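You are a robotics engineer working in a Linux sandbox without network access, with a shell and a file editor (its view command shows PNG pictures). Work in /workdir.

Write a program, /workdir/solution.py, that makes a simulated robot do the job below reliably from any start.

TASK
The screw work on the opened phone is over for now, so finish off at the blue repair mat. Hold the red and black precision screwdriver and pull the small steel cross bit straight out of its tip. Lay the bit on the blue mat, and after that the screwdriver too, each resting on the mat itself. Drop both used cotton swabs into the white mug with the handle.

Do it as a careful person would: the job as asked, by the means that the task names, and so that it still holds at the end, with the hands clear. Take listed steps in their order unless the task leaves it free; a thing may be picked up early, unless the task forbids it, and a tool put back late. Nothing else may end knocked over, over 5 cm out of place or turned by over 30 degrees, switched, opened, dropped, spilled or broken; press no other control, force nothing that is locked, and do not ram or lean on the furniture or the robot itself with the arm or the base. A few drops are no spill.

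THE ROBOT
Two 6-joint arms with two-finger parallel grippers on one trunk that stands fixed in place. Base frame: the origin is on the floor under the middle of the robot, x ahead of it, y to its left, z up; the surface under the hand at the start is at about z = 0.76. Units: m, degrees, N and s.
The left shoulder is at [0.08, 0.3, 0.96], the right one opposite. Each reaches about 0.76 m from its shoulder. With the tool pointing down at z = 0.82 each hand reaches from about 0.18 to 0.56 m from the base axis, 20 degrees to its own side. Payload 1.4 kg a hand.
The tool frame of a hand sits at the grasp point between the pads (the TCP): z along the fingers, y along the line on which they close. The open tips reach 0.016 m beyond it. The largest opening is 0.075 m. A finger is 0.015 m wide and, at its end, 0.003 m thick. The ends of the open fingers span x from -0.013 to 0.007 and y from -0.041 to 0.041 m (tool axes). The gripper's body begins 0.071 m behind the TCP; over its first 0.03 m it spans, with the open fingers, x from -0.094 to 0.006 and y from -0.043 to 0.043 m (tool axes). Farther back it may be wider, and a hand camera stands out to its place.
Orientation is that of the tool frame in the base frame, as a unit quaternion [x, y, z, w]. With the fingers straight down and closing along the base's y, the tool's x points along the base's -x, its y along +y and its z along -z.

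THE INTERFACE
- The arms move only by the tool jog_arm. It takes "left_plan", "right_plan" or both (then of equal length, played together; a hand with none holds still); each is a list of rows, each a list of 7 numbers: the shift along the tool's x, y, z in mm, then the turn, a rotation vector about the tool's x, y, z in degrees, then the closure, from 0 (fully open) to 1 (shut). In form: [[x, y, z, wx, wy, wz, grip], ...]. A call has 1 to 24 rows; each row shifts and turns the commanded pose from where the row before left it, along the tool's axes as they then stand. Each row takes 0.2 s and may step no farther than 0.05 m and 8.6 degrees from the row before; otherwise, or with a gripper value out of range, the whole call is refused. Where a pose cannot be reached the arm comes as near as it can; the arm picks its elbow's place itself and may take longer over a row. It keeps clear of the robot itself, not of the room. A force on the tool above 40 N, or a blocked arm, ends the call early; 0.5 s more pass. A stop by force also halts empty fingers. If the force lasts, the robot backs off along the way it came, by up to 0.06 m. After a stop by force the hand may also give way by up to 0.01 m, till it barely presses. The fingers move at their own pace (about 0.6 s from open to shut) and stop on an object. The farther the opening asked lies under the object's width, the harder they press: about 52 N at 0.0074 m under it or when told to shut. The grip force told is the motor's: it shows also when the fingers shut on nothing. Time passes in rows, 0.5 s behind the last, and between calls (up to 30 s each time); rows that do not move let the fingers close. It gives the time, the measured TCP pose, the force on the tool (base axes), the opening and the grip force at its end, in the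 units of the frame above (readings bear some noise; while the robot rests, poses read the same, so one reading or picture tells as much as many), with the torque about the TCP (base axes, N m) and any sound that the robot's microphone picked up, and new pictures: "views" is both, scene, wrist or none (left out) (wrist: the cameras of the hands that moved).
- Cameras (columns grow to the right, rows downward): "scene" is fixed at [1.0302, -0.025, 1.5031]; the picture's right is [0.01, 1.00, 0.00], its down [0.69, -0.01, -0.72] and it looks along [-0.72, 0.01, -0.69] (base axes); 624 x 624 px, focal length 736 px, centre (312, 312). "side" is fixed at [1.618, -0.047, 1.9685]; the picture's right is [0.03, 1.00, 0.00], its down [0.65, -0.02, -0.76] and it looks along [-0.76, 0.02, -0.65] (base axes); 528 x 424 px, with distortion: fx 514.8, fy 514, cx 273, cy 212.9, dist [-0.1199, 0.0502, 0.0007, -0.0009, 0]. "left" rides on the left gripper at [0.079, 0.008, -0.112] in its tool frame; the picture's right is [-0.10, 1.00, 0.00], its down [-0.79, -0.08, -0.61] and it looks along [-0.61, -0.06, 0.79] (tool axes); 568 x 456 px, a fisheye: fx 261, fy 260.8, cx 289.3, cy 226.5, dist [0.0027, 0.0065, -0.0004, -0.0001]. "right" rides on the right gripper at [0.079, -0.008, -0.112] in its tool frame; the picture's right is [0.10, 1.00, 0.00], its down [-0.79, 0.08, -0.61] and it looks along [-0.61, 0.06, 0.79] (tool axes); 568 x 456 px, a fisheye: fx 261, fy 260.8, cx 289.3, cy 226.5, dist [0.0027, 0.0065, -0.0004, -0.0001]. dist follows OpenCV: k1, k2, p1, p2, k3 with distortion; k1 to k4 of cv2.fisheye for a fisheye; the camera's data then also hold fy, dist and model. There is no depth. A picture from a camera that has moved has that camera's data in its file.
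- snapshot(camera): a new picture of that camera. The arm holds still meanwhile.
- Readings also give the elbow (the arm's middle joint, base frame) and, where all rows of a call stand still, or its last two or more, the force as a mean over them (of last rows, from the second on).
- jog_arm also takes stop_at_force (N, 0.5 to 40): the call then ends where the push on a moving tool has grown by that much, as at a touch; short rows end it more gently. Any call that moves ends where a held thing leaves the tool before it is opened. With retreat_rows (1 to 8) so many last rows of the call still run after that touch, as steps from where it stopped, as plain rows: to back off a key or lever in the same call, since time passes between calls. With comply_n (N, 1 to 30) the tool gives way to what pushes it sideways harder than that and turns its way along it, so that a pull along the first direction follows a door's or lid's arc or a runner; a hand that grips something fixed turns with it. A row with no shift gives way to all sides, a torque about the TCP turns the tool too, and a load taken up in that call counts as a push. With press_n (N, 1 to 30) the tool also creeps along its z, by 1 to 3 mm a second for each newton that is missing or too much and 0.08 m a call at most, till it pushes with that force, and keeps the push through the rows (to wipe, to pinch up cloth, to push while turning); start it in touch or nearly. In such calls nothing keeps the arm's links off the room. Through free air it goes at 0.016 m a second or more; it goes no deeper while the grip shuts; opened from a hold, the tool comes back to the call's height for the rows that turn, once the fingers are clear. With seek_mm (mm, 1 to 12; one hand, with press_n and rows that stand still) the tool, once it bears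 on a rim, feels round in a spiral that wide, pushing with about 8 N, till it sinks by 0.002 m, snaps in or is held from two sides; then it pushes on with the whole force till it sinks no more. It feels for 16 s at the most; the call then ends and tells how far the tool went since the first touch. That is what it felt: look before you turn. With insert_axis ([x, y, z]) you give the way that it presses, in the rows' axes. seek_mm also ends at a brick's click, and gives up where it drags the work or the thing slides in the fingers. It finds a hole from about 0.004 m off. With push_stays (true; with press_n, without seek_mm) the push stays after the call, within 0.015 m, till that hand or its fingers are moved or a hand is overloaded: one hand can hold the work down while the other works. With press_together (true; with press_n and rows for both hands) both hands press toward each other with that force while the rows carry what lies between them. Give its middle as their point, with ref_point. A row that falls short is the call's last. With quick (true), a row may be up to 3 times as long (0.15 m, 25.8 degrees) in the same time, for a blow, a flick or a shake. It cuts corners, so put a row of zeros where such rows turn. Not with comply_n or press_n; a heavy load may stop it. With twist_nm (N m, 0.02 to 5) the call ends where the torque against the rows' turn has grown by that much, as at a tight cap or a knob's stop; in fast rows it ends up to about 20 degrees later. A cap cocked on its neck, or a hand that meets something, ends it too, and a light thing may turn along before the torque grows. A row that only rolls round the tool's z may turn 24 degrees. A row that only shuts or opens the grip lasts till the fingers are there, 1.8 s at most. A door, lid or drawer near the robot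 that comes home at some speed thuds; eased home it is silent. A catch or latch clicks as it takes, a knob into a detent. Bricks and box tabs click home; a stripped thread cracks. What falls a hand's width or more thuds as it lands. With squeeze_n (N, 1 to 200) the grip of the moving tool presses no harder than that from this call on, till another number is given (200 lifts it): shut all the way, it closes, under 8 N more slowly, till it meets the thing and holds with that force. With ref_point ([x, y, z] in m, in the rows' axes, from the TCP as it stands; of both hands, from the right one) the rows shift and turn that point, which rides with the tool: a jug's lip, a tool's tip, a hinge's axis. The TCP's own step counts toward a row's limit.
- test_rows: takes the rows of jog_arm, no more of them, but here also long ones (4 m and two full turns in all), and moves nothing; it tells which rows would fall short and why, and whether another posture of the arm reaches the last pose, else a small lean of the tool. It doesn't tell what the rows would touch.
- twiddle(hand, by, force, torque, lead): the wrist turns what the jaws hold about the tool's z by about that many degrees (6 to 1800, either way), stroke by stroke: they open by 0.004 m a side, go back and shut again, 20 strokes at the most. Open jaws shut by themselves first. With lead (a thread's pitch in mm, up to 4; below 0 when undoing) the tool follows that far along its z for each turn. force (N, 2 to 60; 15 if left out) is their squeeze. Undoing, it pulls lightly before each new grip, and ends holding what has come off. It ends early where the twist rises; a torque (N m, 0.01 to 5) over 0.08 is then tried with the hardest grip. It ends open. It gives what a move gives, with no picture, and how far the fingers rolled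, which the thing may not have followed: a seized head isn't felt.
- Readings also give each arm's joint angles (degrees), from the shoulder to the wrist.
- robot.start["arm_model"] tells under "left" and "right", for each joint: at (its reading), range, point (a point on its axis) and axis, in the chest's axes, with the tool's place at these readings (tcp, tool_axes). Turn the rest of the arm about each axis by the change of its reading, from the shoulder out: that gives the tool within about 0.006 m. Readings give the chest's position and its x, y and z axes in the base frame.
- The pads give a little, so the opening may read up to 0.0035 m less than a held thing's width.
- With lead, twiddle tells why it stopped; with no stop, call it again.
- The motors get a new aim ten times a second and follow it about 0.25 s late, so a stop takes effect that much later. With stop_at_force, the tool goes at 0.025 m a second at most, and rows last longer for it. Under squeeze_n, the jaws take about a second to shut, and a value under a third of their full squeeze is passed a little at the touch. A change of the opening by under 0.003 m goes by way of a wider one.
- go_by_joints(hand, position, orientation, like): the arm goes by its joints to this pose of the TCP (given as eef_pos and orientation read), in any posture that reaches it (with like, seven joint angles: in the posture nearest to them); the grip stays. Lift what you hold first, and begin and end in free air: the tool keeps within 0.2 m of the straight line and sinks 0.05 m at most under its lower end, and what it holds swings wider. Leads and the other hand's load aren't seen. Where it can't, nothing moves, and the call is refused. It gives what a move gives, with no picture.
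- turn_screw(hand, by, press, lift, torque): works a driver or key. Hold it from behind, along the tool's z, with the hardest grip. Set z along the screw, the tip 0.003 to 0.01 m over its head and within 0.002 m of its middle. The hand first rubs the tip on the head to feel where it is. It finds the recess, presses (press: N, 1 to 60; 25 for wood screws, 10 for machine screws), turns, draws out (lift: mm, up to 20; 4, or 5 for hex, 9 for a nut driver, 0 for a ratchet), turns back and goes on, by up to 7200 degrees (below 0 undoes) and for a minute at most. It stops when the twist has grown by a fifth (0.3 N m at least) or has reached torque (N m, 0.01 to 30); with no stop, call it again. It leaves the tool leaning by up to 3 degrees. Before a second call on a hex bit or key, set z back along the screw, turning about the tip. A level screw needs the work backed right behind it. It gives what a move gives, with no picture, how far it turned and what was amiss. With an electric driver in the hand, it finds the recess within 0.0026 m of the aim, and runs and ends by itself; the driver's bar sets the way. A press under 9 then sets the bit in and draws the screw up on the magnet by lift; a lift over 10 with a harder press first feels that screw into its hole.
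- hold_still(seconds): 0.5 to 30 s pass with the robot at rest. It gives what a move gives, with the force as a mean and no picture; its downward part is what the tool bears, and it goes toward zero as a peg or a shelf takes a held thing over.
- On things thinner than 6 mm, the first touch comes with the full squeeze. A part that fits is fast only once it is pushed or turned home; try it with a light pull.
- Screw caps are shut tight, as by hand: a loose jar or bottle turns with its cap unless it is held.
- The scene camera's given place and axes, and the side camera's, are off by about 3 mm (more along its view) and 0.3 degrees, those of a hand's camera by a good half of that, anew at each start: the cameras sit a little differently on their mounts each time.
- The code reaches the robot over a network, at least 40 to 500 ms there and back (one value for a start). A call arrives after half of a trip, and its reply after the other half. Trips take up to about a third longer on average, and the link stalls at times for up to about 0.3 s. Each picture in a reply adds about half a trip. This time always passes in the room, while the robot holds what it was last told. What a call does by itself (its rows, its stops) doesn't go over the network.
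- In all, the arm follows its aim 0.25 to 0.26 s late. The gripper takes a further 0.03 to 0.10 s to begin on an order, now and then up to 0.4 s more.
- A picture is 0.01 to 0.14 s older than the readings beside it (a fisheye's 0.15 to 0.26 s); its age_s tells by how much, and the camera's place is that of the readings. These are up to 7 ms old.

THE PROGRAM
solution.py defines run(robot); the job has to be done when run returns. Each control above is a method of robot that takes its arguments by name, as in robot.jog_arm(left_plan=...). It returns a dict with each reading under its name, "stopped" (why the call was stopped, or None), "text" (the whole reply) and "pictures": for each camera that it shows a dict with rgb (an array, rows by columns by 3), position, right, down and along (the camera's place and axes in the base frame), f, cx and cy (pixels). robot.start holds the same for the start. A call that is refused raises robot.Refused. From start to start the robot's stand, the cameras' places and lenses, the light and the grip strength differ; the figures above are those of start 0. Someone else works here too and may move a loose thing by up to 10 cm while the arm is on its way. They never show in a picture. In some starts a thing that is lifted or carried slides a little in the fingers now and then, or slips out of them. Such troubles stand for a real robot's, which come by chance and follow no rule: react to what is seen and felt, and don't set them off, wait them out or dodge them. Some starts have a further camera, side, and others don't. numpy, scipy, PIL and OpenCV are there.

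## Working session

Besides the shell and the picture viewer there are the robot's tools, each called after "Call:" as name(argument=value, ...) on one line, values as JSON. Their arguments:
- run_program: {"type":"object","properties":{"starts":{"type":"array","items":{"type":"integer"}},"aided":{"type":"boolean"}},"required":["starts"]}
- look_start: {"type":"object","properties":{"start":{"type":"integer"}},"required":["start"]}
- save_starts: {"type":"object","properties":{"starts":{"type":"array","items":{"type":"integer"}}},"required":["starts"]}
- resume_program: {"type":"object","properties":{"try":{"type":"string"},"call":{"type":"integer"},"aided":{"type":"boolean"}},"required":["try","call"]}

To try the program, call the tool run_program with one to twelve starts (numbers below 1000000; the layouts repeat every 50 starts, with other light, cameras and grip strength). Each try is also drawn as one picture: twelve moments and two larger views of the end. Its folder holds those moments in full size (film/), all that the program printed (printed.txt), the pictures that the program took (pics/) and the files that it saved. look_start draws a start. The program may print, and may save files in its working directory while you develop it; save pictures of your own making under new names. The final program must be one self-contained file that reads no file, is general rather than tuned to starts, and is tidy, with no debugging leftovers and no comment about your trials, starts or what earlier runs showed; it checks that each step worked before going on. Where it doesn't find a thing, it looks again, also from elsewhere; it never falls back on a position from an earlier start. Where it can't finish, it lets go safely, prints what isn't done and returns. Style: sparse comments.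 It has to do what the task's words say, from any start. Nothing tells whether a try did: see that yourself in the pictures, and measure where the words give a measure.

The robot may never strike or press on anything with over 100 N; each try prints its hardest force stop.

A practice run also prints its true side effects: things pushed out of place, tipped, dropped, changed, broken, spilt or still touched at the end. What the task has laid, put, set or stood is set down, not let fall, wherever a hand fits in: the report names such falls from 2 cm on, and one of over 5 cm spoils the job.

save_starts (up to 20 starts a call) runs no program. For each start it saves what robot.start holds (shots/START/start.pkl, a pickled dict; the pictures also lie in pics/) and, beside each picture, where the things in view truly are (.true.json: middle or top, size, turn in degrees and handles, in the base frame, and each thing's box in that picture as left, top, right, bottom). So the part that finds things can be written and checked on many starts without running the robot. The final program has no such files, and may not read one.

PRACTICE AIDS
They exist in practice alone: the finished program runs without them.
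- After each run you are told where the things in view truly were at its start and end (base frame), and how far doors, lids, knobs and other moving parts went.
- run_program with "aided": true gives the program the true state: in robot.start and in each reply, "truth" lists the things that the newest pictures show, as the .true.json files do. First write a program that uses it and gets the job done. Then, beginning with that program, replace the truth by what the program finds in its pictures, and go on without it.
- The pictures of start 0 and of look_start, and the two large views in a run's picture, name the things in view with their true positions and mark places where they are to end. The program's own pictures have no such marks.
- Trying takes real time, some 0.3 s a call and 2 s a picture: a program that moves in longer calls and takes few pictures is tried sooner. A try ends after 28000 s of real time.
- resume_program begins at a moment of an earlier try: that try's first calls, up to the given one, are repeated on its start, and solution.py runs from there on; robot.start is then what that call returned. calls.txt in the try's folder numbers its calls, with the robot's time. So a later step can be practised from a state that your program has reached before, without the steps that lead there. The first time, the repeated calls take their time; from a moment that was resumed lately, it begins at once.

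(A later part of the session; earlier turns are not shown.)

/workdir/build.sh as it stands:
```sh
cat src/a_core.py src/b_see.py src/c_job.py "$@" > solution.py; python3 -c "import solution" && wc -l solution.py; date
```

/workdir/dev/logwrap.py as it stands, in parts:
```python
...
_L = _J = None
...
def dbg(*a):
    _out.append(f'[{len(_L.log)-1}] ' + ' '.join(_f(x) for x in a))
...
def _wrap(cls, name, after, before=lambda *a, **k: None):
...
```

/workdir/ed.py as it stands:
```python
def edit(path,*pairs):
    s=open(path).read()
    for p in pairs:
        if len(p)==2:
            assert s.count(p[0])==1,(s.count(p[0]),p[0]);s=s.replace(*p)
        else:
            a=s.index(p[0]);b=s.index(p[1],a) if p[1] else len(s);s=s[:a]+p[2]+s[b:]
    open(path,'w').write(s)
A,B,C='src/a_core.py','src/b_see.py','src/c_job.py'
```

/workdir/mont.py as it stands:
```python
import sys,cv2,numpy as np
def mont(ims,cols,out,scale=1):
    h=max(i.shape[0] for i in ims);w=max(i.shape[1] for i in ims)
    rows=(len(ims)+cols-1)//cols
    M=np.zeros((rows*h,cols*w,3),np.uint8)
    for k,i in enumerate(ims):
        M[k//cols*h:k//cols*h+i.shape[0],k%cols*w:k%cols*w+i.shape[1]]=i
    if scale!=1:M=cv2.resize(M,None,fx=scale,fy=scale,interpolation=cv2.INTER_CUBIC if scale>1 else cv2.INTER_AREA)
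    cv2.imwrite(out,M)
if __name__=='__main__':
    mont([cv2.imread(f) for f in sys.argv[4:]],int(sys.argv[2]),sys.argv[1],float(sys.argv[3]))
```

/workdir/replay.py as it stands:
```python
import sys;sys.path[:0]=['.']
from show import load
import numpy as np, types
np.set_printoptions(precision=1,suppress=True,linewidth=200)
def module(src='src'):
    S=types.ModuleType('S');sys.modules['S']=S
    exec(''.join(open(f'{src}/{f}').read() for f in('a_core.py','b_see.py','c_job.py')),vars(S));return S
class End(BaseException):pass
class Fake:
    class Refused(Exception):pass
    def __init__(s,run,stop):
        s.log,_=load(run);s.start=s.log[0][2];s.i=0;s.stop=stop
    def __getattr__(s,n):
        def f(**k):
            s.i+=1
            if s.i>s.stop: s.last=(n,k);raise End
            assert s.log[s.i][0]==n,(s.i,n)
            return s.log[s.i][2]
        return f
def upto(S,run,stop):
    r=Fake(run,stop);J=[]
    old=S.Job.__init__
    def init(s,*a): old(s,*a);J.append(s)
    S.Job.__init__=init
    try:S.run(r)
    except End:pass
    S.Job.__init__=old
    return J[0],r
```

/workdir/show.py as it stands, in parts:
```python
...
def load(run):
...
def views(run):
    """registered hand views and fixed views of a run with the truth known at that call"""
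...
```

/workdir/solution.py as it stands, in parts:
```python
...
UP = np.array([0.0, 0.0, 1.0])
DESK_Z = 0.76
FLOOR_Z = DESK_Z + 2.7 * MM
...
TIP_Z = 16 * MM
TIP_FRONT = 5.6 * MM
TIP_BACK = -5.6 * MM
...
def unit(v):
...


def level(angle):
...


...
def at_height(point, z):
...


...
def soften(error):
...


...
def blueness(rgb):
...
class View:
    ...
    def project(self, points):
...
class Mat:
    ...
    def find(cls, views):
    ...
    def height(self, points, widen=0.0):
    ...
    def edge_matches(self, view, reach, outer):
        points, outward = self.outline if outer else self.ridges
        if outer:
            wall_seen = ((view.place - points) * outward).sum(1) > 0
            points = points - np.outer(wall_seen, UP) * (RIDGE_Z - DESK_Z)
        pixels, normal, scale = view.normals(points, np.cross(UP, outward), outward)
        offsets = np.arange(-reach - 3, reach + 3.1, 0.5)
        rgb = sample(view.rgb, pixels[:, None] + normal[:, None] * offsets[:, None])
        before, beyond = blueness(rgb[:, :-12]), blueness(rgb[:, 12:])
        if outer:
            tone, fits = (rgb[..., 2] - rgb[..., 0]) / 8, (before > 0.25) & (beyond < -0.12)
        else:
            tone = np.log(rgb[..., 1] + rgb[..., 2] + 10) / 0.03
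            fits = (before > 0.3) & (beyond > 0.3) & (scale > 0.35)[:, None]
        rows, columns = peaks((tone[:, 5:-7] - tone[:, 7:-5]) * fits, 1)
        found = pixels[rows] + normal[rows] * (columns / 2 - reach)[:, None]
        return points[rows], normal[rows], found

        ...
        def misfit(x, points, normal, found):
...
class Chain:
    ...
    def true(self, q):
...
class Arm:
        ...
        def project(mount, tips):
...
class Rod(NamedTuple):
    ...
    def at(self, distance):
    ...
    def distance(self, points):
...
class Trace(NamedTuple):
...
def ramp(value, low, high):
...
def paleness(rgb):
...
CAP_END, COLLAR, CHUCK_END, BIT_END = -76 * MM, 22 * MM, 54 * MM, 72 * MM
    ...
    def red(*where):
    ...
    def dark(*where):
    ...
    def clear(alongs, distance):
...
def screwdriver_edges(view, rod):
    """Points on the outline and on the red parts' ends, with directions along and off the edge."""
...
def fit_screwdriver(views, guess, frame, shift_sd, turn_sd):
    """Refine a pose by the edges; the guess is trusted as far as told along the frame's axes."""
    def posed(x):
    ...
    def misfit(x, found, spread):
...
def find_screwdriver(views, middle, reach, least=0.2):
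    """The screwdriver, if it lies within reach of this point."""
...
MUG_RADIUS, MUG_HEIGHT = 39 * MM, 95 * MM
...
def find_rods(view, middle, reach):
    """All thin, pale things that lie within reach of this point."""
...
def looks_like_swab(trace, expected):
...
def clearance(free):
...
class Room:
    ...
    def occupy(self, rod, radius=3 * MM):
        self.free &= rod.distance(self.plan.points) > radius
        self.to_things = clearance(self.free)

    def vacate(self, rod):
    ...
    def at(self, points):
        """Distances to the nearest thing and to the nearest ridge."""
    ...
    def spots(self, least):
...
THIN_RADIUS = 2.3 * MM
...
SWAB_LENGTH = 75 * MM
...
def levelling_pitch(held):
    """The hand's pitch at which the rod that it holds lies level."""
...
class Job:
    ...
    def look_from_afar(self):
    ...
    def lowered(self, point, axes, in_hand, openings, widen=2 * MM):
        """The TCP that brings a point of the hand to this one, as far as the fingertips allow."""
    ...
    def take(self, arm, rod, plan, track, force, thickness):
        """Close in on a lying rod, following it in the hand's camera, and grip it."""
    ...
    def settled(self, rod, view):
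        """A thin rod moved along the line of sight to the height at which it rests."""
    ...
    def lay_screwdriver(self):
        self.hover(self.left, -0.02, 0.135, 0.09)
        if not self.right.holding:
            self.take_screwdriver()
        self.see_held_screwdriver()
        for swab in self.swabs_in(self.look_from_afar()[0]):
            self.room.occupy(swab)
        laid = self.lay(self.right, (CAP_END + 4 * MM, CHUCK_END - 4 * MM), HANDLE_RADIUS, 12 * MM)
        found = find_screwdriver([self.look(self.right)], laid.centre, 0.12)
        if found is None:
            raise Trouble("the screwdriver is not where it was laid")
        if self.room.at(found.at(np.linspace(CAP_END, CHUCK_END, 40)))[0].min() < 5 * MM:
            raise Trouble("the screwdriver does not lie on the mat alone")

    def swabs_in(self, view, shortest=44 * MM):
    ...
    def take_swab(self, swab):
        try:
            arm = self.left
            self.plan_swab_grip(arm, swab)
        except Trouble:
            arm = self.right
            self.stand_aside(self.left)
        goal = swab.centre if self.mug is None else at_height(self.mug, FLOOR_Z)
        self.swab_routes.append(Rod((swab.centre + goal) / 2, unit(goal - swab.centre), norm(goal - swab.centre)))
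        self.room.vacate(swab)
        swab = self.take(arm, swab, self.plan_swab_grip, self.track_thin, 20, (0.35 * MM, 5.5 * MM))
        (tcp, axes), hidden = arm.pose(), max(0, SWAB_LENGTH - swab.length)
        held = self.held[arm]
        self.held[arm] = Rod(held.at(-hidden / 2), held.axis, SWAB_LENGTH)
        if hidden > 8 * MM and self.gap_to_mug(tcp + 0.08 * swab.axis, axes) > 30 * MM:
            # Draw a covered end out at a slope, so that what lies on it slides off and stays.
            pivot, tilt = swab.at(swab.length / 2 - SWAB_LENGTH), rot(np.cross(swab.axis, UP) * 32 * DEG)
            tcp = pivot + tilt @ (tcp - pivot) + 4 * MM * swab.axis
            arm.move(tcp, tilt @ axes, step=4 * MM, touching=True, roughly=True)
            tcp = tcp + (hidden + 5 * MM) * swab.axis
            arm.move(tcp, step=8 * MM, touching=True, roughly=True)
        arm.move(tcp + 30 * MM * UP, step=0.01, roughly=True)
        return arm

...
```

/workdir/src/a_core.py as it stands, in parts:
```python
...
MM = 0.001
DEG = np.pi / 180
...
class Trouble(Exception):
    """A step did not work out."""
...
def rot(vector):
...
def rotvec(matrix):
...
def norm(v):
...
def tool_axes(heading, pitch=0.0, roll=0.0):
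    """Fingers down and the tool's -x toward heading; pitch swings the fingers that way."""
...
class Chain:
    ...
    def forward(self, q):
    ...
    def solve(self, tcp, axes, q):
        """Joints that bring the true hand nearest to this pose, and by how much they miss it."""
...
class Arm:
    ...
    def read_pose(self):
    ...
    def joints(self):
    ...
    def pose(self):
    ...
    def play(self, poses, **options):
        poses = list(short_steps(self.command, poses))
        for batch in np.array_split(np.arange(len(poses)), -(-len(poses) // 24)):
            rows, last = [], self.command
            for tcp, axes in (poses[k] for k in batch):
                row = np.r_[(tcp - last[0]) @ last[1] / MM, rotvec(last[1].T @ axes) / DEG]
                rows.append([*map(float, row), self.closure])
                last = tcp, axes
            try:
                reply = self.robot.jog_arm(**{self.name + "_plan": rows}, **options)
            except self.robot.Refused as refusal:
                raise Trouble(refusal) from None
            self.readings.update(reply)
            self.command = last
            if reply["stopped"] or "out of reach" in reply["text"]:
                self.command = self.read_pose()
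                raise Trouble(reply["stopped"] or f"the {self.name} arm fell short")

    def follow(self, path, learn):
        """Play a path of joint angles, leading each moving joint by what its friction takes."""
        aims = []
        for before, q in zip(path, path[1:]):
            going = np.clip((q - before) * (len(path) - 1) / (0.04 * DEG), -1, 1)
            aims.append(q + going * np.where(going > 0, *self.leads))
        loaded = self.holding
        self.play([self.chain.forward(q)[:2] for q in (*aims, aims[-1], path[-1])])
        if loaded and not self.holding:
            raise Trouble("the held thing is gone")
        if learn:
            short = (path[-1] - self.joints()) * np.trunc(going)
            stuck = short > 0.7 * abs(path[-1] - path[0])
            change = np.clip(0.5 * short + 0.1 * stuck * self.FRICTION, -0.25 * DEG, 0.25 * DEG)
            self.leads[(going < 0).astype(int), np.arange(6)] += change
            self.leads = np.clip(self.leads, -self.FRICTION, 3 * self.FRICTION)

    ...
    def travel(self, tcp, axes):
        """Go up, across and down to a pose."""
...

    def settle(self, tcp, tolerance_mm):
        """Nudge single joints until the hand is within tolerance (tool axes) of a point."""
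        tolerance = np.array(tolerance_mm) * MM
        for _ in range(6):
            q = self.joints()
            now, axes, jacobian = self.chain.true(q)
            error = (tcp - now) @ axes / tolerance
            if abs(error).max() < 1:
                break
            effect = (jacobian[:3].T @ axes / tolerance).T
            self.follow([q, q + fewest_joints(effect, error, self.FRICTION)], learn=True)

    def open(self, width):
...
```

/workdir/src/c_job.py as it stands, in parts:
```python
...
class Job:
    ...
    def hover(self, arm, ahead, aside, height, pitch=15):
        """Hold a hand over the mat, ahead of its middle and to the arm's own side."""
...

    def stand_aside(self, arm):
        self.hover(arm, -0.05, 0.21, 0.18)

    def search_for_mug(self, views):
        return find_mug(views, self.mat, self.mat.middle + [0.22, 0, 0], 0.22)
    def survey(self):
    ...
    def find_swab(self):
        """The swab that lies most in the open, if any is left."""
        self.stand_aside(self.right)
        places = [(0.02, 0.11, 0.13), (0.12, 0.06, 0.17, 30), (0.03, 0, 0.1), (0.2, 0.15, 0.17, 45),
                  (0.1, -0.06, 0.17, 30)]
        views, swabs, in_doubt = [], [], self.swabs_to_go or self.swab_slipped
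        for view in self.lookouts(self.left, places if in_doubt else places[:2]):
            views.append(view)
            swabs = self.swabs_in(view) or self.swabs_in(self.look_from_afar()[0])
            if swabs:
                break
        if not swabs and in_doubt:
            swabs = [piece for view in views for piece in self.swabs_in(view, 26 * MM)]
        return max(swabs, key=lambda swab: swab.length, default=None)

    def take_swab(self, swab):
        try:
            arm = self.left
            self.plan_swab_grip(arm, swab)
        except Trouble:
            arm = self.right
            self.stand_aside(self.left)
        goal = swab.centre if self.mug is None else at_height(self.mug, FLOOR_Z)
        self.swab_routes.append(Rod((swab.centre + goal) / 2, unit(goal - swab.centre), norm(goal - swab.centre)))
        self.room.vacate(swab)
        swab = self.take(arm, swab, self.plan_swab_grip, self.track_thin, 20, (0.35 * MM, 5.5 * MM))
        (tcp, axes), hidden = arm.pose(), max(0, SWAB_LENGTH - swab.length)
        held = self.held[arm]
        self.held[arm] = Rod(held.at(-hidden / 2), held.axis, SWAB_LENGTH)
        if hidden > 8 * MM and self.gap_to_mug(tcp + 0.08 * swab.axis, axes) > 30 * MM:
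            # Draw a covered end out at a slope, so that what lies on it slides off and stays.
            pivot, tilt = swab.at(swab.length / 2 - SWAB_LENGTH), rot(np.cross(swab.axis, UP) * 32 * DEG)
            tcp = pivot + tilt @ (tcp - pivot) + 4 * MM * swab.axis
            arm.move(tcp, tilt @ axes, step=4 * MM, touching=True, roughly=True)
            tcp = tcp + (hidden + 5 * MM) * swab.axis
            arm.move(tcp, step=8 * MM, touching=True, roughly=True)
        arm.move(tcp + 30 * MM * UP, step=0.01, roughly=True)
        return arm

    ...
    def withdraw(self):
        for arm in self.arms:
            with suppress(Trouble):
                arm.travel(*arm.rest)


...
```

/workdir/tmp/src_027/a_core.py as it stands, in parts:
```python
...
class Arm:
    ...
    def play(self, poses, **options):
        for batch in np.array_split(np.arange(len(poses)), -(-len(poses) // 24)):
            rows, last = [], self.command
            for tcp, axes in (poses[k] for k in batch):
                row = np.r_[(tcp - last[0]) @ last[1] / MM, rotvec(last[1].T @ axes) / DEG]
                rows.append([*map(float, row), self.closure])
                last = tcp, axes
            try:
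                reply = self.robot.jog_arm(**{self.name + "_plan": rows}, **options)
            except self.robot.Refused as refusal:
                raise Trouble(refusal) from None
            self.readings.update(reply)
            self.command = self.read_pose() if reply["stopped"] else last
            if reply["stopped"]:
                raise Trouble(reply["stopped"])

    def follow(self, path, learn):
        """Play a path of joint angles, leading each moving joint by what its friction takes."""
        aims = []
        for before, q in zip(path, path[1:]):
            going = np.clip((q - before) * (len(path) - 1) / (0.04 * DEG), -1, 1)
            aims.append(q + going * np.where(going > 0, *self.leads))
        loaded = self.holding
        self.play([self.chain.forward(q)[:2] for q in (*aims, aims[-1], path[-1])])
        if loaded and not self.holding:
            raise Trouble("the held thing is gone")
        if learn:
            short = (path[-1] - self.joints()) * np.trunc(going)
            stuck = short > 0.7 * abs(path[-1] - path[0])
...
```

View /workdir/tmp/a.png

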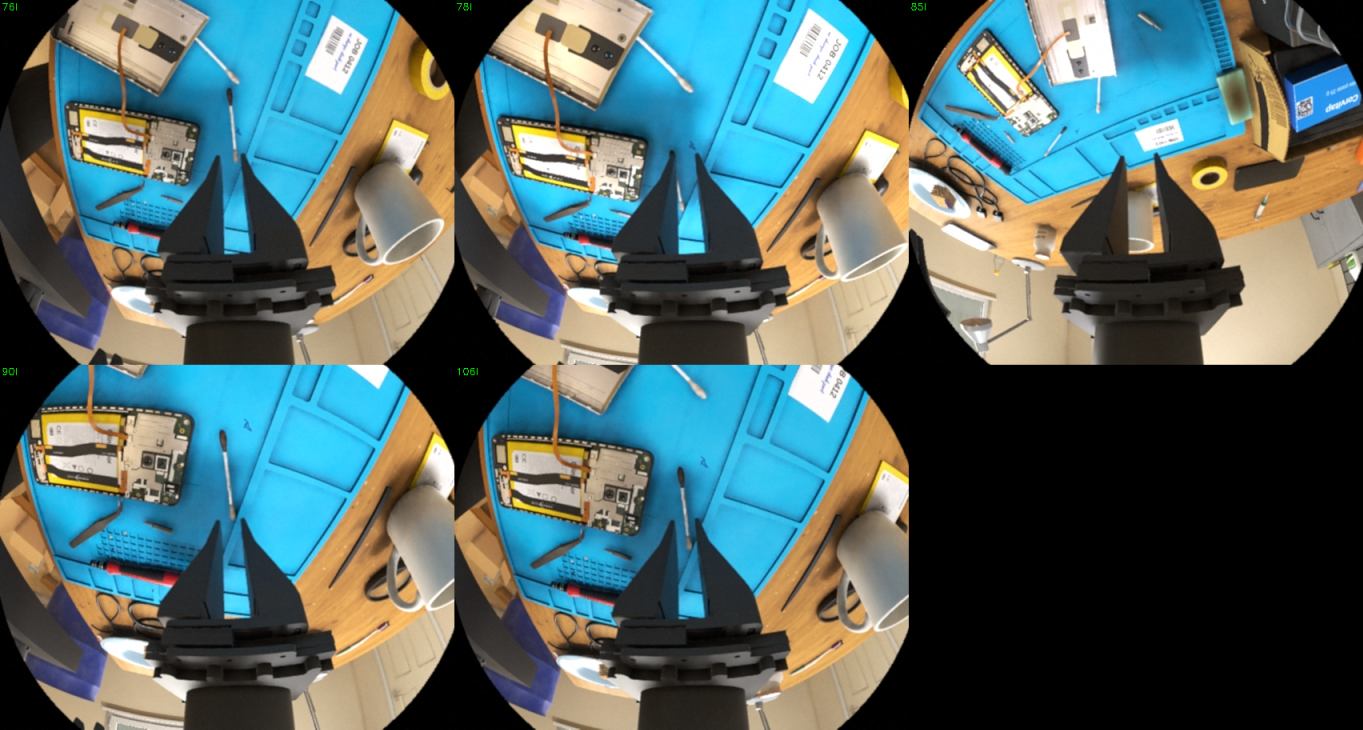

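```bash
cd /workdir && cat > tmp/w4.py <<'E'
import sys;sys.path[:0]=['.']
from show import *
np.set_printoptions(precision=1,suppress=True,linewidth=200)
A=[]
for d in sorted(glob.glob('runs/02[289]*')+glob.glob('runs/030*133')):
    log,kept=pickle.load(open(d+'/log.pkl','rb'));rd=dict(log[0][2])
    arms={n:Arm(None,n,rd) for n in('left','right')};worst=[]
    for i,(n,k,r) in enumerate(log):
        if n!='jog_arm':continue
        rd.update(r)
        for nm,a in arms.items():
            if nm+'_plan' not in k:continue
            p,R=a.command
            for row in k[nm+'_plan']: p=p+R@np.array(row[:3])*MM;R=R@rot(np.array(row[3:6])*DEG)
            a.command=a.read_pose() if r['stopped'] else (p,R)
            q=a.joints();t,ax,J=a.chain.forward(q)
            e=np.linalg.solve(J,np.r_[a.command[0]-t,rotvec(a.command[1]@ax.T)])
            if t[2]>0.80 and len(k[nm+'_plan'])>2:
                x=abs(e)/a.FRICTION
                worst.append((round(x.max(),1),i,nm[0],int(x.argmax()),round(norm(a.command[0]-t)/MM)))
                if '030' not in d:A.append(np.r_[x,norm(a.command[0]-t)/MM])
    print(d[5:],' '.join('%.1f@%d%s j%d %dmm'%w for w in (sorted(worst)[-3:] if '030' not in d else [w for w in worst if 70<w[1]<100])))
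print(np.percentile(A,[50,90,99,99.9,100],axis=0))
E
python3 tmp/w4.py
```

```text
022_start100 1.4@43r j3 5mm 1.4@133l j3 2mm 1.8@31l j3 1mm
022_start101 2.0@28l j4 2mm 2.0@68r j3 1mm 2.3@101l j3 1mm
022_start102 1.4@61l j3 3mm 1.9@92r j4 1mm 2.3@63l j4 6mm
022_start103 1.5@28r j3 3mm 1.7@50l j4 1mm 1.9@84r j5 1mm
022_start104 1.4@87l j4 2mm 1.5@28l j4 2mm 1.9@43r j4 6mm
022_start105 1.5@75l j2 1mm 1.5@102l j2 2mm 1.5@137l j0 2mm
022_start106 2.1@106l j2 2mm 2.5@79l j3 2mm 2.8@134l j3 5mm
022_start107 1.6@27r j4 3mm 2.0@26r j0 2mm 2.0@30l j4 1mm
028_start200 1.5@105l j3 5mm 2.1@28l j4 2mm 2.2@34l j4 2mm
028_start201 1.7@112l j4 4mm 1.9@134l j2 5mm 2.2@79l j3 1mm
028_start202 2.1@17r j0 2mm 2.3@26r j4 2mm 2.6@47r j4 5mm
028_start203 2.1@25r j4 1mm 2.3@29l j4 3mm 2.5@16r j5 2mm
028_start204 1.6@15r j4 2mm 1.6@110l j3 3mm 1.8@68r j4 1mm
028_start205 1.9@74l j2 2mm 2.0@15r j0 1mm 2.0@123l j4 4mm
028_start206 1.5@58l j3 1mm 1.6@57l j2 5mm 2.1@27r j4 2mm
028_start207 1.4@23r j5 1mm 1.7@37l j3 2mm 2.1@30r j4 4mm
028_start208 1.9@26r j4 4mm 1.9@29l j4 1mm 2.1@43r j4 4mm
028_start209 1.8@29l j4 2mm 2.0@26r j4 3mm 2.2@15r j5 2mm
029_start206 1.9@92l j3 1mm 2.2@50l j3 3mm 3.1@93l j2 6mm
029_start210 1.5@123l j4 2mm 1.6@105l j3 2mm 2.4@26r j4 1mm
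029_start211 2.0@74r j2 5mm 2.0@119l j3 1mm 2.4@59l j3 5mm
029_start212 1.8@15r j0 3mm 1.8@32l j3 2mm 2.0@96l j4 2mm
029_start213 1.4@95l j4 1mm 1.5@83l j3 2mm 1.5@120l j4 3mm
029_start214 1.8@64r j4 2mm 1.9@30l j4 1mm 2.0@112l j4 2mm
029_start215 1.6@26r j4 1mm 1.8@88l j3 2mm 1.9@96l j4 1mm
029_start216 1.4@44l j4 2mm 1.5@82l j3 1mm 2.2@30r j4 1mm
029_start217 1.6@101l j0 3mm 1.8@98l j4 3mm 2.1@26r j4 2mm
029_start218 1.4@25r j4 2mm 1.6@16r j5 2mm 2.3@29l j4 1mm
029_start219 1.6@74l j4 1mm 1.7@114l j4 1mm 2.4@15r j5 2mm
029_start220 1.6@89l j4 3mm 1.7@32l j3 1mm 1.8@96r j4 1mm
030_start133 1.8@72l j3 3mm 19.2@74l j3 4mm 17.0@86l j3 4mm 14.5@90l j3 11mm 0.3@91r j0 1mm 15.1@92l j3 14mm 14.8@93l j3 18mm 20.2@95l j3 14mm 18.1@96l j3 15mm
[[0.3 0.2 0.3 0.4 0.4 0.3 1.6]
 [0.8 0.5 0.8 1.  1.1 0.8 3.2]
 [1.5 0.8 1.6 1.7 2.  1.3 5.2]
 [2.  1.1 2.2 2.4 2.3 2.3 7.2]
 [2.1 1.1 3.1 2.8 2.6 2.5 7.6]]
```

```bash
cd /workdir && python3 - <<'E'
from ed import *
edit(A,('''            self.command = last
            if reply["stopped"] or "out of reach" in reply["text"]:
                self.command = self.read_pose()
                raise Trouble(reply["stopped"] or f"the {self.name} arm fell short")
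''','''            self.command = self.read_pose() if reply["stopped"] else last
            if reply["stopped"]:
                raise Trouble(reply["stopped"])
            if "out of reach" in reply["text"]:
                self.rebase()
                raise Trouble(f"the {self.name} arm fell short")

    def rebase(self):
        """Command the present pose outright: rows are relative, and the robot may amend them."""
        self.command = self.read_pose()
        position, orientation, joints = (self.readings[f"{self.name}_{key}"]
                                         for key in ("eef_pos", "orientation", "joint angles"))
        with suppress(self.robot.Refused):
            self.readings.update(self.robot.go_by_joints(
                hand=self.name, position=position, orientation=orientation, like=joints))
'''),
('''        if learn:
            short =''','''        if learn and (abs(path[-1] - self.joints()) > 6 * self.FRICTION).any():
            self.rebase()
        elif learn:
            short ='''),
('''    def settle(self''','''    def park(self):
        self.travel(*self.rest)

    def settle(self'''))
edit(C,('''    def stand_aside(self, arm):
        self.hover(arm, -0.05, 0.21, 0.18)

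''',''),('self.stand_aside(self.right)','self.right.park()'),('self.stand_aside(self.left)','self.left.park()'),
('                arm.travel(*arm.rest)','                arm.park()'))
E
cat >> dev/logwrap.py <<'E'
_wrap(Arm, 'rebase', lambda r, b, s, *a: (dbg('REBASE', s, s.pose()[0], _L.log[-1][0], s.readings['clock']), print('REBASE', len(_L.log) - 1)))
E
cat > dev/t_lean.py <<'E'

def _run(robot):
    job = Job(robot); job.survey(); arm = job.left
    job.hover(job.right, -0.05, 0.21, 0.18)
    for y in (-99, -115, -135):
        try: arm.travel(job.mat.middle + [0.043, y * MM, 0.04], tool_axes(-70 * DEG, 12 * DEG))
        except Trouble as t: print(t)
        job.hover(arm, 0.02, 0.11, 0.13)
    job.right.park()
    for y in (-135, -165):
        try: arm.travel(job.mat.middle + [0.023, y * MM, 0.04], tool_axes(-70 * DEG, 12 * DEG))
        except Trouble as t: print(t)
        job.hover(arm, 0.02, 0.11, 0.13)
    job.withdraw()
E
sh build.sh dev/logwrap.py dev/t_lean.py
```

```text
1513 solution.py
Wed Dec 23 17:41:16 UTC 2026
```

Call:
run_program(starts=[133], aided=true)

```text
start 133: the program ran to its end; ended at 86 s after 38 calls; force stops 0; side effects: none; picture: runs/031_start133/film.png
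truly, at the start (base frame, m): precision screwdriver middle [0.227, -0.216, 0.772], turned 10.0 degrees; silicone repair mat middle [0.368, 0.028, 0.763], turned -90.0 degrees; used cotton swab middle [0.409, 0.037, 0.765], turned -69.0 degrees; mug middle [0.608, 0.004, 0.808], turned -90.0 degrees; used cotton swab middle [0.37, 0.099, 0.765], turned 147.0 degrees; plastic spacer frame middle [0.345, 0.338, 0.857], turned -100.0 degrees; foam pad case lid middle [0.328, 0.345, 0.851], turned to -0.0 degrees (shut 0.0, open 170.0); pry pick case lid middle [0.332, 0.361, 0.873], turned to -0.0 degrees (shut 0.0, open 170.0); pry pick case middle [0.332, 0.361, 0.862], turned -109.0 degrees; solder paste box middle [0.437, 0.351, 0.815], turned -81.0 degrees; black foam pad middle [0.328, 0.345, 0.837], turned -109.0 degrees; pry pick middle [0.362, 0.389, 0.855], turned -10.0 degrees; foam pad case middle [0.328, 0.345, 0.84], turned -109.0 degrees; pry pick middle [0.31, 0.348, 0.855], turned -80.0 degrees; pry pick middle [0.315, 0.387, 0.855], turned 60.0 degrees; black extension lead middle [0.401, -0.278, 0.765]
truly, at the end (base frame, m): precision screwdriver middle [0.227, -0.216, 0.772], turned 10.0 degrees; silicone repair mat middle [0.368, 0.028, 0.763], turned -90.0 degrees; used cotton swab middle [0.409, 0.037, 0.765], turned -69.0 degrees; mug middle [0.608, 0.004, 0.808], turned -90.0 degrees; used cotton swab middle [0.37, 0.099, 0.765], turned 147.0 degrees; plastic spacer frame middle [0.345, 0.338, 0.857], turned -100.0 degrees; pry pick case lid middle [0.332, 0.361, 0.873], turned to -0.0 degrees (shut 0.0, open 170.0); foam pad case lid middle [0.328, 0.345, 0.851], turned to -0.0 degrees (shut 0.0, open 170.0); pry pick case middle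 [0.332, 0.361, 0.862], turned -109.0 degrees; pry pick middle [0.362, 0.389, 0.855], turned -10.0 degrees; black foam pad middle [0.328, 0.345, 0.837], turned -109.0 degrees; foam pad case middle [0.328, 0.345, 0.84], turned -109.0 degrees; solder paste box middle [0.437, 0.351, 0.815], turned -81.0 degrees; pry pick middle [0.31, 0.348, 0.855], turned -80.0 degrees; pry pick middle [0.315, 0.387, 0.855], turned 60.0 degrees; tool case lid middle [0.455, 0.39, 0.801], turned to -0.0 degrees (shut 0.0, open 110.0)
truly, parts that move: foam pad case lid turns from 0 (shut) to 170 (open) degrees: -0 at the start, -0 to -0 on the way, -0 at the end; pry pick case lid turns from 0 (shut) to 170 (open) degrees: -0 at the start, -0 to -0 on the way, -0 at the end; tool case lid turns from 0 (shut) to 110 (open) degrees: -0 at the start, -0 to -0 on the way, -0 at the end; tweezer leaf turns from 3 (shut) to 0 (open) degrees: 3.2 at the start, 3.2 to 3.2 on the way, 3.2 at the end
REBASE 16
the left arm fell short
REBASE 21
the left arm fell short
REBASE 25
the left arm fell short
```

```bash
cd /workdir && awk -F'[][]' '$2>=12' runs/031_start133/dbg.txt | cut -c1-170
```

```text
[12] move right (-40.6 -134.1 186.0) err (-0.7 -0.9 0.2) F1 q [ 37   8 102  54  89   0] t 19.7
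[13] move right (-50.0 -210.0 186.0) err (-0.2 0.3 0.8) F1 q [ 25  -3 113  52  89   0] t 22
[14] move left (43.0 -99.0 74.0) err (1.4 1.2 2.2) F6 q [ 48  60  47  60  87 -22] t 25.3
[15] NOTE left hand out of reach, approached as far as the arm can: row 1 (row 1: the arm would meet the other arm; short by 0.008 m and 1.0 degrees)
[16] REBASE left (44.2 -98.6 72.9) go_by_joints 27
[16] FAIL move the left arm fell short
[17] move left (44.2 -98.6 136.0) err (0.8 0.8 -1.4) F2 q [ 48  54  47  63  87 -22] t 29.2
[18] move left (20.0 110.0 136.0) err (-1.0 0.3 0.9) F1 q [ 27  19 102  44  92   1] t 33
[19] move left (43.0 -115.0 136.9) err (0.1 -0.1 -2.0) F0 q [ 49  54  47  60  87 -21] t 36
[20] NOTE left hand out of reach, approached as far as the arm can: row 3 (row 3: the arm would meet the other arm; short by 0.004 m and 0.0 degrees)
[21] REBASE left (42.0 -113.2 92.6) go_by_joints 38.3
[21] FAIL move the left arm fell short
[22] move left (42.0 -113.2 136.0) err (0.2 0.7 -2.0) F5 q [ 49  54  46  61  87 -21] t 40.2
[23] move left (20.0 110.0 136.0) err (0.4 -0.3 -0.3) F1 q [ 27  19 102  44  92   1] t 44
[24] NOTE left hand out of reach, approached as far as the arm can: row 9 (row 9: the arm would meet the other arm; short by 0.007 m and 1.0 degrees)
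[25] REBASE left (42.2 -115.8 136.1) go_by_joints 47.4
[25] FAIL move the left arm fell short
[26] move left (20.0 110.0 136.0) err (-0.6 -0.4 1.3) F1 q [ 27  19 101  44  91   1] t 51.3
[27] move right (34.8 -330.3 185.8) err (1.0 0.5 0.1) F4 q [ 0 24 83 71 90 -1] t 54.4
[28] move left (23.0 -135.0 137.3) err (0.4 -0.3 2.3) F5 q [ 52  53  48  59  88 -18] t 57.7
[29] move left (23.0 -135.0 46.0) err (-1.0 -0.5 -0.4) F4 q [ 52  64  47  55  88 -18] t 60.2
[30] move left (22.0 -135.5 136.0) err (-0.1 0.5 -3.8) F10 q [ 52  54  47  59  88 -18] t 62.6
[31] move left (20.0 110.0 136.0) err (-0.0 -0.2 0.7) F3 q [ 27  19 101  44  92   1] t 66.7
[32] move left (23.0 -165.0 136.7) err (1.0 0.4 -0.2) F1 q [ 54  54  47  53  88 -16] t 70.2
[33] move left (23.0 -165.0 46.0) err (-0.1 0.3 2.2) F10 q [ 54  64  47  49  88 -16] t 72.8
[34] move left (22.9 -164.7 136.0) err (0.1 0.3 0.2) F4 q [ 54  54  48  53  88 -16] t 74.9
[35] move left (20.0 110.0 136.0) err (-0.0 0.1 0.1) F2 q [ 27  19 101  44  92   1] t 79.2
[36] move left (20.0 110.1 184.8) err (-0.3 0.4 1.4) F1 q [27 17 93 55 92  1] t 81
[37] move left (34.4 272.7 184.8) err (1.4 -0.3 -0.3) F2 q [ 1 26 81 72 92  0] t 84.3
[38] move right (34.8 -330.3 185.8) err (-0.3 0.2 -1.2) F2 q [ 0 24 83 71 90 -1] t 86
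[38] CPU 2.102
```

```bash
cd /workdir && python3 - <<'E'
from ed import *
edit(C,('''        if self.room.at(found.at(np.linspace(CAP_END, CHUCK_END, 40)))[0].min() < 5 * MM:
            raise Trouble("the screwdriver does not lie on the mat alone")
''','''        body = found.at(np.linspace(CAP_END, CHUCK_END, 40))
        if self.room.at(body)[0].min() < 5 * MM:
            raise Trouble("the screwdriver does not lie on the mat alone")
        self.room.occupy(Rod(body.mean(0), found.axis, CHUCK_END - CAP_END), 12 * MM)
'''))
E
sh build.sh; awk 'length>105{print FILENAME":"FNR": "length}' src/*.py | tr '\n' ' '; echo; awk 'length>100' solution.py | wc -l; python3 - <<'E'
import ast,collections,re
s=open('solution.py').read();c=collections.Counter(re.findall(r'[A-Za-z_]\w*',s))
t=ast.parse(s);names=set()
for n in ast.walk(t):
    if isinstance(n,(ast.FunctionDef,ast.ClassDef)):names.add(n.name)
    if isinstance(n,ast.Name) and isinstance(n.ctx,ast.Store):names.add(n.id)
    if isinstance(n,ast.Attribute) and isinstance(n.ctx,ast.Store):names.add(n.attr)
    if isinstance(n,ast.alias):names.add(n.asname or n.name)
    if isinstance(n,ast.arg):names.add(n.arg)
print([n for n in names if c[n]<2])
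E
```

```text
1435 solution.py
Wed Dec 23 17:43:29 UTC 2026
src/a_core.py:556: 106 src/b_see.py:81: 106 src/b_see.py:82: 114 src/b_see.py:83: 108 src/b_see.py:92: 106 src/b_see.py:184: 112 src/b_see.py:235: 107 src/b_see.py:242: 109 src/b_see.py:291: 113 src/c_job.py:99: 109 src/c_job.py:175: 106 src/c_job.py:177: 107 src/c_job.py:187: 115 src/c_job.py:214: 107 src/c_job.py:241: 108 src/c_job.py:268: 115 src/c_job.py:273: 106 src/c_job.py:296: 108 src/c_job.py:299: 113 src/c_job.py:364: 113 src/c_job.py:368: 111 src/c_job.py:402: 108 src/c_job.py:438: 114 src/c_job.py:559: 106 
53
['__str__']
```

```bash
cd /workdir && cp -r src tmp/src_031 && awk 'length>100{print substr(FILENAME,5,1) FNR":"$0}' src/*.py
```

```text
a248:            x = least_squares(lambda x: np.r_[soften(misfit(x, *found) / spread), x], x, xtol=1e-4).x
a318:        gradient = np.c_[jacobian, jacobian[:, 1:5] * levers, np.eye(6)[:, :3], np.eye(6)[:, 3:] @ axes]
a333:                trust = weights / np.hypot(1, norm(self.nearby[1] * weights) / 6 * (rounds_left < 3))
a358:        return np.maximum(0, np.array([6, 6, 14, 6, 6, 5]) - room).sum() if miss < 0.1 * MM else np.inf
a494:            path.append(self.chain.solve(origin + share * (tcp - origin), self.chain.true(q)[1], q)[0])
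a556:        options.append((norm(effect @ step - error) ** 2 + scatter + norm(step / (1.5 * DEG)) ** 2, step))
b71:    front = red((18, 22, 27), (-4, 0, 4), 5) * dark((33, 42, 52), (-1, 1), 3) * clear((40, 46, 52), 7)
b72:    rear = red((-51, -45, -39), (-5, 0, 5), 6) * dark((-69, -62), (-5, 5), 5) * clear((-45, -10, 22), 13)
b81:             for s in (*range(-52, 12, 6), *range(13, 30, 3), 33, 36, 39, 45, 48, 51) for side in (-1, 1)]
b82:    rings = [(s, np.cos(a) * facing + np.sin(a) * across, np.cos(a) * across - np.sin(a) * facing, way * rod.axis)
b83:             for s, way in ((-55, -1), (-35, 1), (15, -1), (30.5, 1)) for a in np.arange(-50, 51, 25) * DEG]
b92:        return Rod(guess.centre + frame @ (x[:3] * shift_sd), rot(frame @ (x[3:] * turn_sd)) @ guess.axis)
b102:        return view, rows, normal[rows], pixels[rows] + normal[rows] * (columns / 2 - reach)[:, None]
b105:        errors = [((view.project(screwdriver_edges(view, posed(x))[0][rows]) - pixels) * normal).sum(1)
b132:    fits = [fit_screwdriver(views, rod, np.eye(3), np.array([4, 4, 1.5]) * MM, np.array([2, 2, 4]) * DEG)
b168:    """For each spot, how well a pale cylinder of the mug's size shows, and how much colour instead."""
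b172:    turn = np.r_[[90] * 7, [-90] * 7, arc + 180 * (view.place[2] < DESK_Z + MUG_HEIGHT), arc[1::2] + 180]
b178:    outward *= np.sign((outward * (points - feet[:, None] - MUG_HEIGHT / 2 * UP)).sum(-1, keepdims=True))
b184:        return (weight * ramp(paleness(rgb), 0.42, 0.58) * ramp(rgb.min(-1), 35, 70)).sum(1) / in_picture.sum(1)
b235:        rod = Rod(rod.at(along[rows].mean()) + shift * side, unit(rod.axis + slope * side), len(rows) * MM)
b242:                 tint=np.median(blueness(core) * np.sign(blueness(flanks[:, 0]))), plain_ground=plain.mean())
b252:        points = middle + steps[:, None, None] * level(angle) + steps[:, None] * level(angle + np.pi / 2)
b291:        self.to_things, self.to_ridges = clearance(self.free), clearance(mat.height(self.plan.points) == FLOOR_Z)
c26:    return tcp + np.array(list(product(np.linspace(TIP_BACK, TIP_FRONT, 5), spread, [TIP_Z]))) @ axes.T
c32:    return tcp + ahead * max(0, (rod.centre - tcp) @ ahead + (5 + 30 * abs(rod.axis @ axes[:, 1])) * MM)
c44:        self.arms = self.left, self.right = [Arm(robot, name, readings) for name in ("left", "right")]
c99:            self.mat = next(filter(None, (Mat.find(views[k:] + views[:k]) for k in range(len(views)))), None)
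c158:        if norm(rotvec(axes @ arm.pose()[1].T)) > 8 * DEG or norm((tcp - arm.pose()[0])[:2]) > 8 * MM:
c175:        for way, pitch, roll, skew in product((1, -1), (-10, 0, 15, 30), (-8, 0, 8), (-12, -6, 0, 6, 12)):
c177:            tcp = self.lowered(screwdriver.at(-15 * MM), axes, [0, 0, 7.5 * MM], [opening]) + 0.5 * MM * UP
c178:            options.append((40 * (way < 0) + abs(pitch) + 2 * abs(roll) + abs(skew), tcp, axes, opening))
c182:        """Upright fingers on a cotton head are best: the thin stick can be pinched out from them."""
c185:        stick = [shift for shift in np.arange(-16, 17, 8) * MM if abs(shift) < max(end - 15 * MM, MM)]
c187:        for way, pitch, skew, shift in product((1, -1), (0, 5, 12, 20, 30, 40), range(-30, 31, 15), heads + stick):
c214:        shift = (rod.centre - trace.rod.centre) @ trace.rod.axis * (trace.rod.length < rod.length - 6 * MM)
c241:            costs = (0.08 * np.linalg.norm(spots - now.centre, axis=1) - np.minimum(things, least + 12 * MM)
c268:            screwdriver = find_screwdriver([view, *self.look_from_afar()], arm.shoulder + [0.3, 0.13, 0], 0.3, 0.3)
c273:        self.take(arm, screwdriver, self.plan_handle_grip, self.track_screwdriver, 45, (10 * MM, 19 * MM))
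c291:        """Hold the screwdriver low over a free part of the mat, where the left hand reaches its bit."""
c296:            things = self.room.at(spots[:, None] + np.outer([-0.04, -0.02, 0, 0.015, 0.03, 0.045], axis))[0]
c299:            options += [(costs[k], at_height(spots[k], FLOOR_Z + 34 * MM), axes) for k in np.argsort(costs)[:40]]
c362:        places = [(offset[0] + 0.02, offset[1] + 0.03, 0.09), (offset[0] + 0.07, offset[1], 0.15, 30)]
c364:            traces = [trace for trace in find_rods(view, at_height(self.bit.centre, FLOOR_Z + THIN_RADIUS), 0.15)
c368:                return min((trace.rod for trace in traces), key=lambda rod: norm(rod.centre - self.bit.centre))
c402:        for trace in find_rods(view, at_height(self.mat.middle + [0.07, 0, 0], FLOOR_Z + THIN_RADIUS), 0.3):
c408:                possible = astray < 0.05 and not (self.bit and self.bit.distance(rod.centre) < 15 * MM)
c409:            if possible and shortest < rod.length < 100 * MM and looks_like_swab(trace, astray < 0.05):
c412:                swabs.append(self.settled(rod._replace(axis=-rod.axis) if rear > front else rod, view))
c438:        self.swab_routes.append(Rod((swab.centre + goal) / 2, unit(goal - swab.centre), norm(goal - swab.centre)))
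c446:            pivot, tilt = swab.at(swab.length / 2 - SWAB_LENGTH), rot(np.cross(swab.axis, UP) * 32 * DEG)
c466:        """A pose with the held swab over the mug's middle and the fingertips this far above its rim."""
c478:        steep = np.minimum(levelling_pitch(self.held[arm]) + np.array([78, 70, 60, 50]) * DEG, 90 * DEG)
c559:    done = dict.fromkeys(["pull the bit", "lay the bit", "lay the screwdriver", "drop both swabs"], False)
```

```bash
cd /workdir && cat > tmp/wrap.py <<'E'
R={
'a248':'''            x = least_squares(lambda x: np.r_[soften(misfit(x, *found) / spread), x],
                              x, xtol=1e-4).x''',
'a318':'''        shifts, turns = np.eye(6)[:, :3], np.eye(6)[:, 3:] @ axes
        gradient = np.c_[jacobian, jacobian[:, 1:5] * levers, shifts, turns]''',
'a333':'''                excess = norm(self.nearby[1] * weights) / 6 * (rounds_left < 3)
                trust = weights / np.hypot(1, excess)''',
'a358':'''        crowding = np.maximum(0, np.array([6, 6, 14, 6, 6, 5]) - room).sum()
        return crowding if miss < 0.1 * MM else np.inf''',
'a494':'''            on_line = origin + share * (tcp - origin)
            path.append(self.chain.solve(on_line, self.chain.true(q)[1], q)[0])''',
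'a556':'''        cost = norm(effect @ step - error) ** 2 + scatter + norm(step / (1.5 * DEG)) ** 2
        options.append((cost, step))''',
'b71':'''    front = (red((18, 22, 27), (-4, 0, 4), 5) * dark((33, 42, 52), (-1, 1), 3)
             * clear((40, 46, 52), 7))''',
'b72':'''    rear = (red((-51, -45, -39), (-5, 0, 5), 6) * dark((-69, -62), (-5, 5), 5)
            * clear((-45, -10, 22), 13))''',
'b81':'''             for s in (*range(-52, 12, 6), *range(13, 30, 3), 33, 36, 39, 45, 48, 51)
             for side in (-1, 1)]''',
'b82':'''    rings = [(s, np.cos(a) * facing + np.sin(a) * across,
              np.cos(a) * across - np.sin(a) * facing, way * rod.axis)''',
'b83':'''             for s, way in ((-55, -1), (-35, 1), (15, -1), (30.5, 1))
             for a in np.arange(-50, 51, 25) * DEG]''',
'b92':'''        shift, turn = frame @ (x[:3] * shift_sd), frame @ (x[3:] * turn_sd)
        return Rod(guess.centre + shift, rot(turn) @ guess.axis)''',
'b102':'''        found = pixels[rows] + normal[rows] * (columns / 2 - reach)[:, None]
        return view, rows, normal[rows], found''',
'b105':'''        rod = posed(x)
        errors = [((view.project(screwdriver_edges(view, rod)[0][rows]) - pixels) * normal).sum(1)''',
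'b132':'''    shift_sd, turn_sd = np.array([4, 4, 1.5]) * MM, np.array([2, 2, 4]) * DEG
    fits = [fit_screwdriver(views, rod, np.eye(3), shift_sd, turn_sd)''',
'b168':'''    """For each spot, how well a pale, mug-sized cylinder shows, and how much colour instead."""''',
'b172':'''    rim = arc + 180 * (view.place[2] < DESK_Z + MUG_HEIGHT)
    turn = np.r_[[90] * 7, [-90] * 7, rim, arc[1::2] + 180]''',
'b178':'''    from_middle = points - feet[:, None] - MUG_HEIGHT / 2 * UP
    outward *= np.sign((outward * from_middle).sum(-1, keepdims=True))''',
'b184':'''        pale = weight * ramp(paleness(rgb), 0.42, 0.58) * ramp(rgb.min(-1), 35, 70)
        return pale.sum(1) / in_picture.sum(1)''',
'b235':'''        centre = rod.at(along[rows].mean()) + shift * side
        rod = Rod(centre, unit(rod.axis + slope * side), len(rows) * MM)''',
'b242':'''                 tint=np.median(blueness(core) * np.sign(blueness(flanks[:, 0]))),
                 plain_ground=plain.mean())''',
'b252':'''        along, across = level(angle), level(angle + np.pi / 2)
        points = middle + steps[:, None, None] * along + steps[:, None] * across''',
'b291':'''        self.to_things = clearance(self.free)
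        self.to_ridges = clearance(mat.height(self.plan.points) == FLOOR_Z)''',
'c26':'''    points = list(product(np.linspace(TIP_BACK, TIP_FRONT, 5), spread, [TIP_Z]))
    return tcp + np.array(points) @ axes.T''',
'c32':'''    margin = (5 + 30 * abs(rod.axis @ axes[:, 1])) * MM
    return tcp + ahead * max(0, (rod.centre - tcp) @ ahead + margin)''',
'c44':'''        self.left, self.right = Arm(robot, "left", readings), Arm(robot, "right", readings)
        self.arms = self.left, self.right''',
'c99':'''            mats = (Mat.find(views[k:] + views[:k]) for k in range(len(views)))
            self.mat = next(filter(None, mats), None)''',
'c158':'''        now, now_axes = arm.pose()
        if norm(rotvec(axes @ now_axes.T)) > 8 * DEG or norm((tcp - now)[:2]) > 8 * MM:''',
'c175':'''        pitches, rolls, skews = (-10, 0, 15, 30), (-8, 0, 8), (-12, -6, 0, 6, 12)
        for way, pitch, roll, skew in product((1, -1), pitches, rolls, skews):''',
'c177':'''            tcp = self.lowered(screwdriver.at(-15 * MM), axes, [0, 0, 7.5 * MM], [opening])''',
'c178':'''            cost = 40 * (way < 0) + abs(pitch) + 2 * abs(roll) + abs(skew)
            options.append((cost, tcp + 0.5 * MM * UP, axes, opening))''',
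'c182':'''        """Upright fingers on a cotton head are best: they can pinch the thin stick out."""''',
'c185':'''        stick = [s for s in np.arange(-16, 17, 8) * MM if abs(s) < max(end - 15 * MM, MM)]
        pitches, skews = (0, 5, 12, 20, 30, 40), range(-30, 31, 15)''',
'c187':'''        for way, pitch, skew, shift in product((1, -1), pitches, skews, heads + stick):''',
'c214':'''        partly_hidden = trace.rod.length < rod.length - 6 * MM
        shift = (rod.centre - trace.rod.centre) @ trace.rod.axis * partly_hidden''',
'c241':'''            distances = np.linalg.norm(spots - now.centre, axis=1)
            costs = (0.08 * distances - np.minimum(things, least + 12 * MM)''',
'c268':'''            views = [view, *self.look_from_afar()]
            screwdriver = find_screwdriver(views, arm.shoulder + [0.3, 0.13, 0], 0.3, least=0.3)''',
'c273':'''        self.take(arm, screwdriver, self.plan_handle_grip, self.track_screwdriver,
                  force=45, thickness=(10 * MM, 19 * MM))''',
'c291':'''        """Hold the screwdriver low over free mat, where the left hand reaches its bit."""''',
'c296':'''            beneath = spots[:, None] + np.outer([-0.04, -0.02, 0, 0.015, 0.03, 0.045], axis)
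            things = self.room.at(beneath)[0]''',
'c299':'''            options += [(costs[k], at_height(spots[k], FLOOR_Z + 34 * MM), axes)
                        for k in np.argsort(costs)[:40]]''',
'c362':'''        places = [(offset[0] + 0.02, offset[1] + 0.03, 0.09),
                  (offset[0] + 0.07, offset[1], 0.15, 30)]
        middle = at_height(self.bit.centre, FLOOR_Z + THIN_RADIUS)''',
'c364':'''            traces = [trace for trace in find_rods(view, middle, 0.15)''',
'c368':'''                return min(traces, key=lambda trace: norm(trace.rod.centre - middle)).rod''',
'c402':'''        middle = at_height(self.mat.middle + [0.07, 0, 0], FLOOR_Z + THIN_RADIUS)
        for trace in find_rods(view, middle, 0.3):''',
'c408':'''                is_bit = self.bit and self.bit.distance(rod.centre) < 15 * MM
                possible = astray < 0.05 and not is_bit''',
'c409':'''            if possible and shortest < rod.length < 0.1 and looks_like_swab(trace, astray < 0.05):''',
'c412':'''                rod = rod._replace(axis=-rod.axis) if rear > front else rod
                swabs.append(self.settled(rod, view))''',
'c438':'''        way = goal - swab.centre
        self.swab_routes.append(Rod(swab.centre + way / 2, unit(way), norm(way)))''',
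'c446':'''            pivot = swab.at(swab.length / 2 - SWAB_LENGTH)
            tilt = rot(np.cross(swab.axis, UP) * 32 * DEG)''',
'c466':'''        """A pose with the held swab over the mug and the fingertips this far above its rim."""''',
'c478':'''        slopes = np.array([78, 70, 60, 50]) * DEG
        steep = np.minimum(levelling_pitch(self.held[arm]) + slopes, 90 * DEG)''',
'c559':'''    steps = "pull the bit", "lay the bit", "lay the screwdriver", "drop both swabs"
    done = dict.fromkeys(steps, False)''',
}
for f in('a_core','b_see','c_job'):
    L=open(f'tmp/src_031/{f}.py').read().split('\n')
    s='\n'.join(R.get(f[0]+str(i+1),l) for i,l in enumerate(L))
    s=s.replace('''self.track_thin, 20, (0.35 * MM, 5.5 * MM))''','''self.track_thin,
                         force=20, thickness=(0.35 * MM, 5.5 * MM))''')
    open(f'src/{f}.py','w').write(s)
E
python3 tmp/wrap.py; sh build.sh; awk 'length>100' solution.py; cat > same.py <<'E'
from replay import *
import replay
def calls(src,run):
    S=module(src);r=Fake(run,10**6);out=[]
    class W:
        start=r.start;Refused=r.Refused
        def __getattr__(s,n):
            def f(**k): out.append((n,k));return getattr(r,n)(**k)
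            return f
    try:S.run(W())
    except (AssertionError,IndexError) as e:print('ends',e)
    return out
for run in sys.argv[2:]:
    a,b=calls(sys.argv[1],run),calls('src',run)
    print(run,len(a),len(b),max(abs(np.array(x[1][k])-np.array(y[1][k])).max() for x,y in zip(a,b) for k in x[1] if 'plan' in k))
E
python3 same.py tmp/src_031 29:210 29:206
```

```text
1481 solution.py
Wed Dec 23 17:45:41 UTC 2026
ends (74, 'go_by_joints')
ends (74, 'go_by_joints')
29:210 74 74 0.0
pull_bit: stopped in row 7 (right hand): the held thing left the tool; the commanded pose is now the measured one
ends (89, 'go_by_joints')
pull_bit: stopped in row 7 (right hand): the held thing left the tool; the commanded pose is now the measured one
ends (89, 'go_by_joints')
29:206 89 89 0.0
```

```bash
cd /workdir && sh build.sh dev/logwrap.py
```

```text
1547 solution.py
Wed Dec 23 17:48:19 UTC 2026
```

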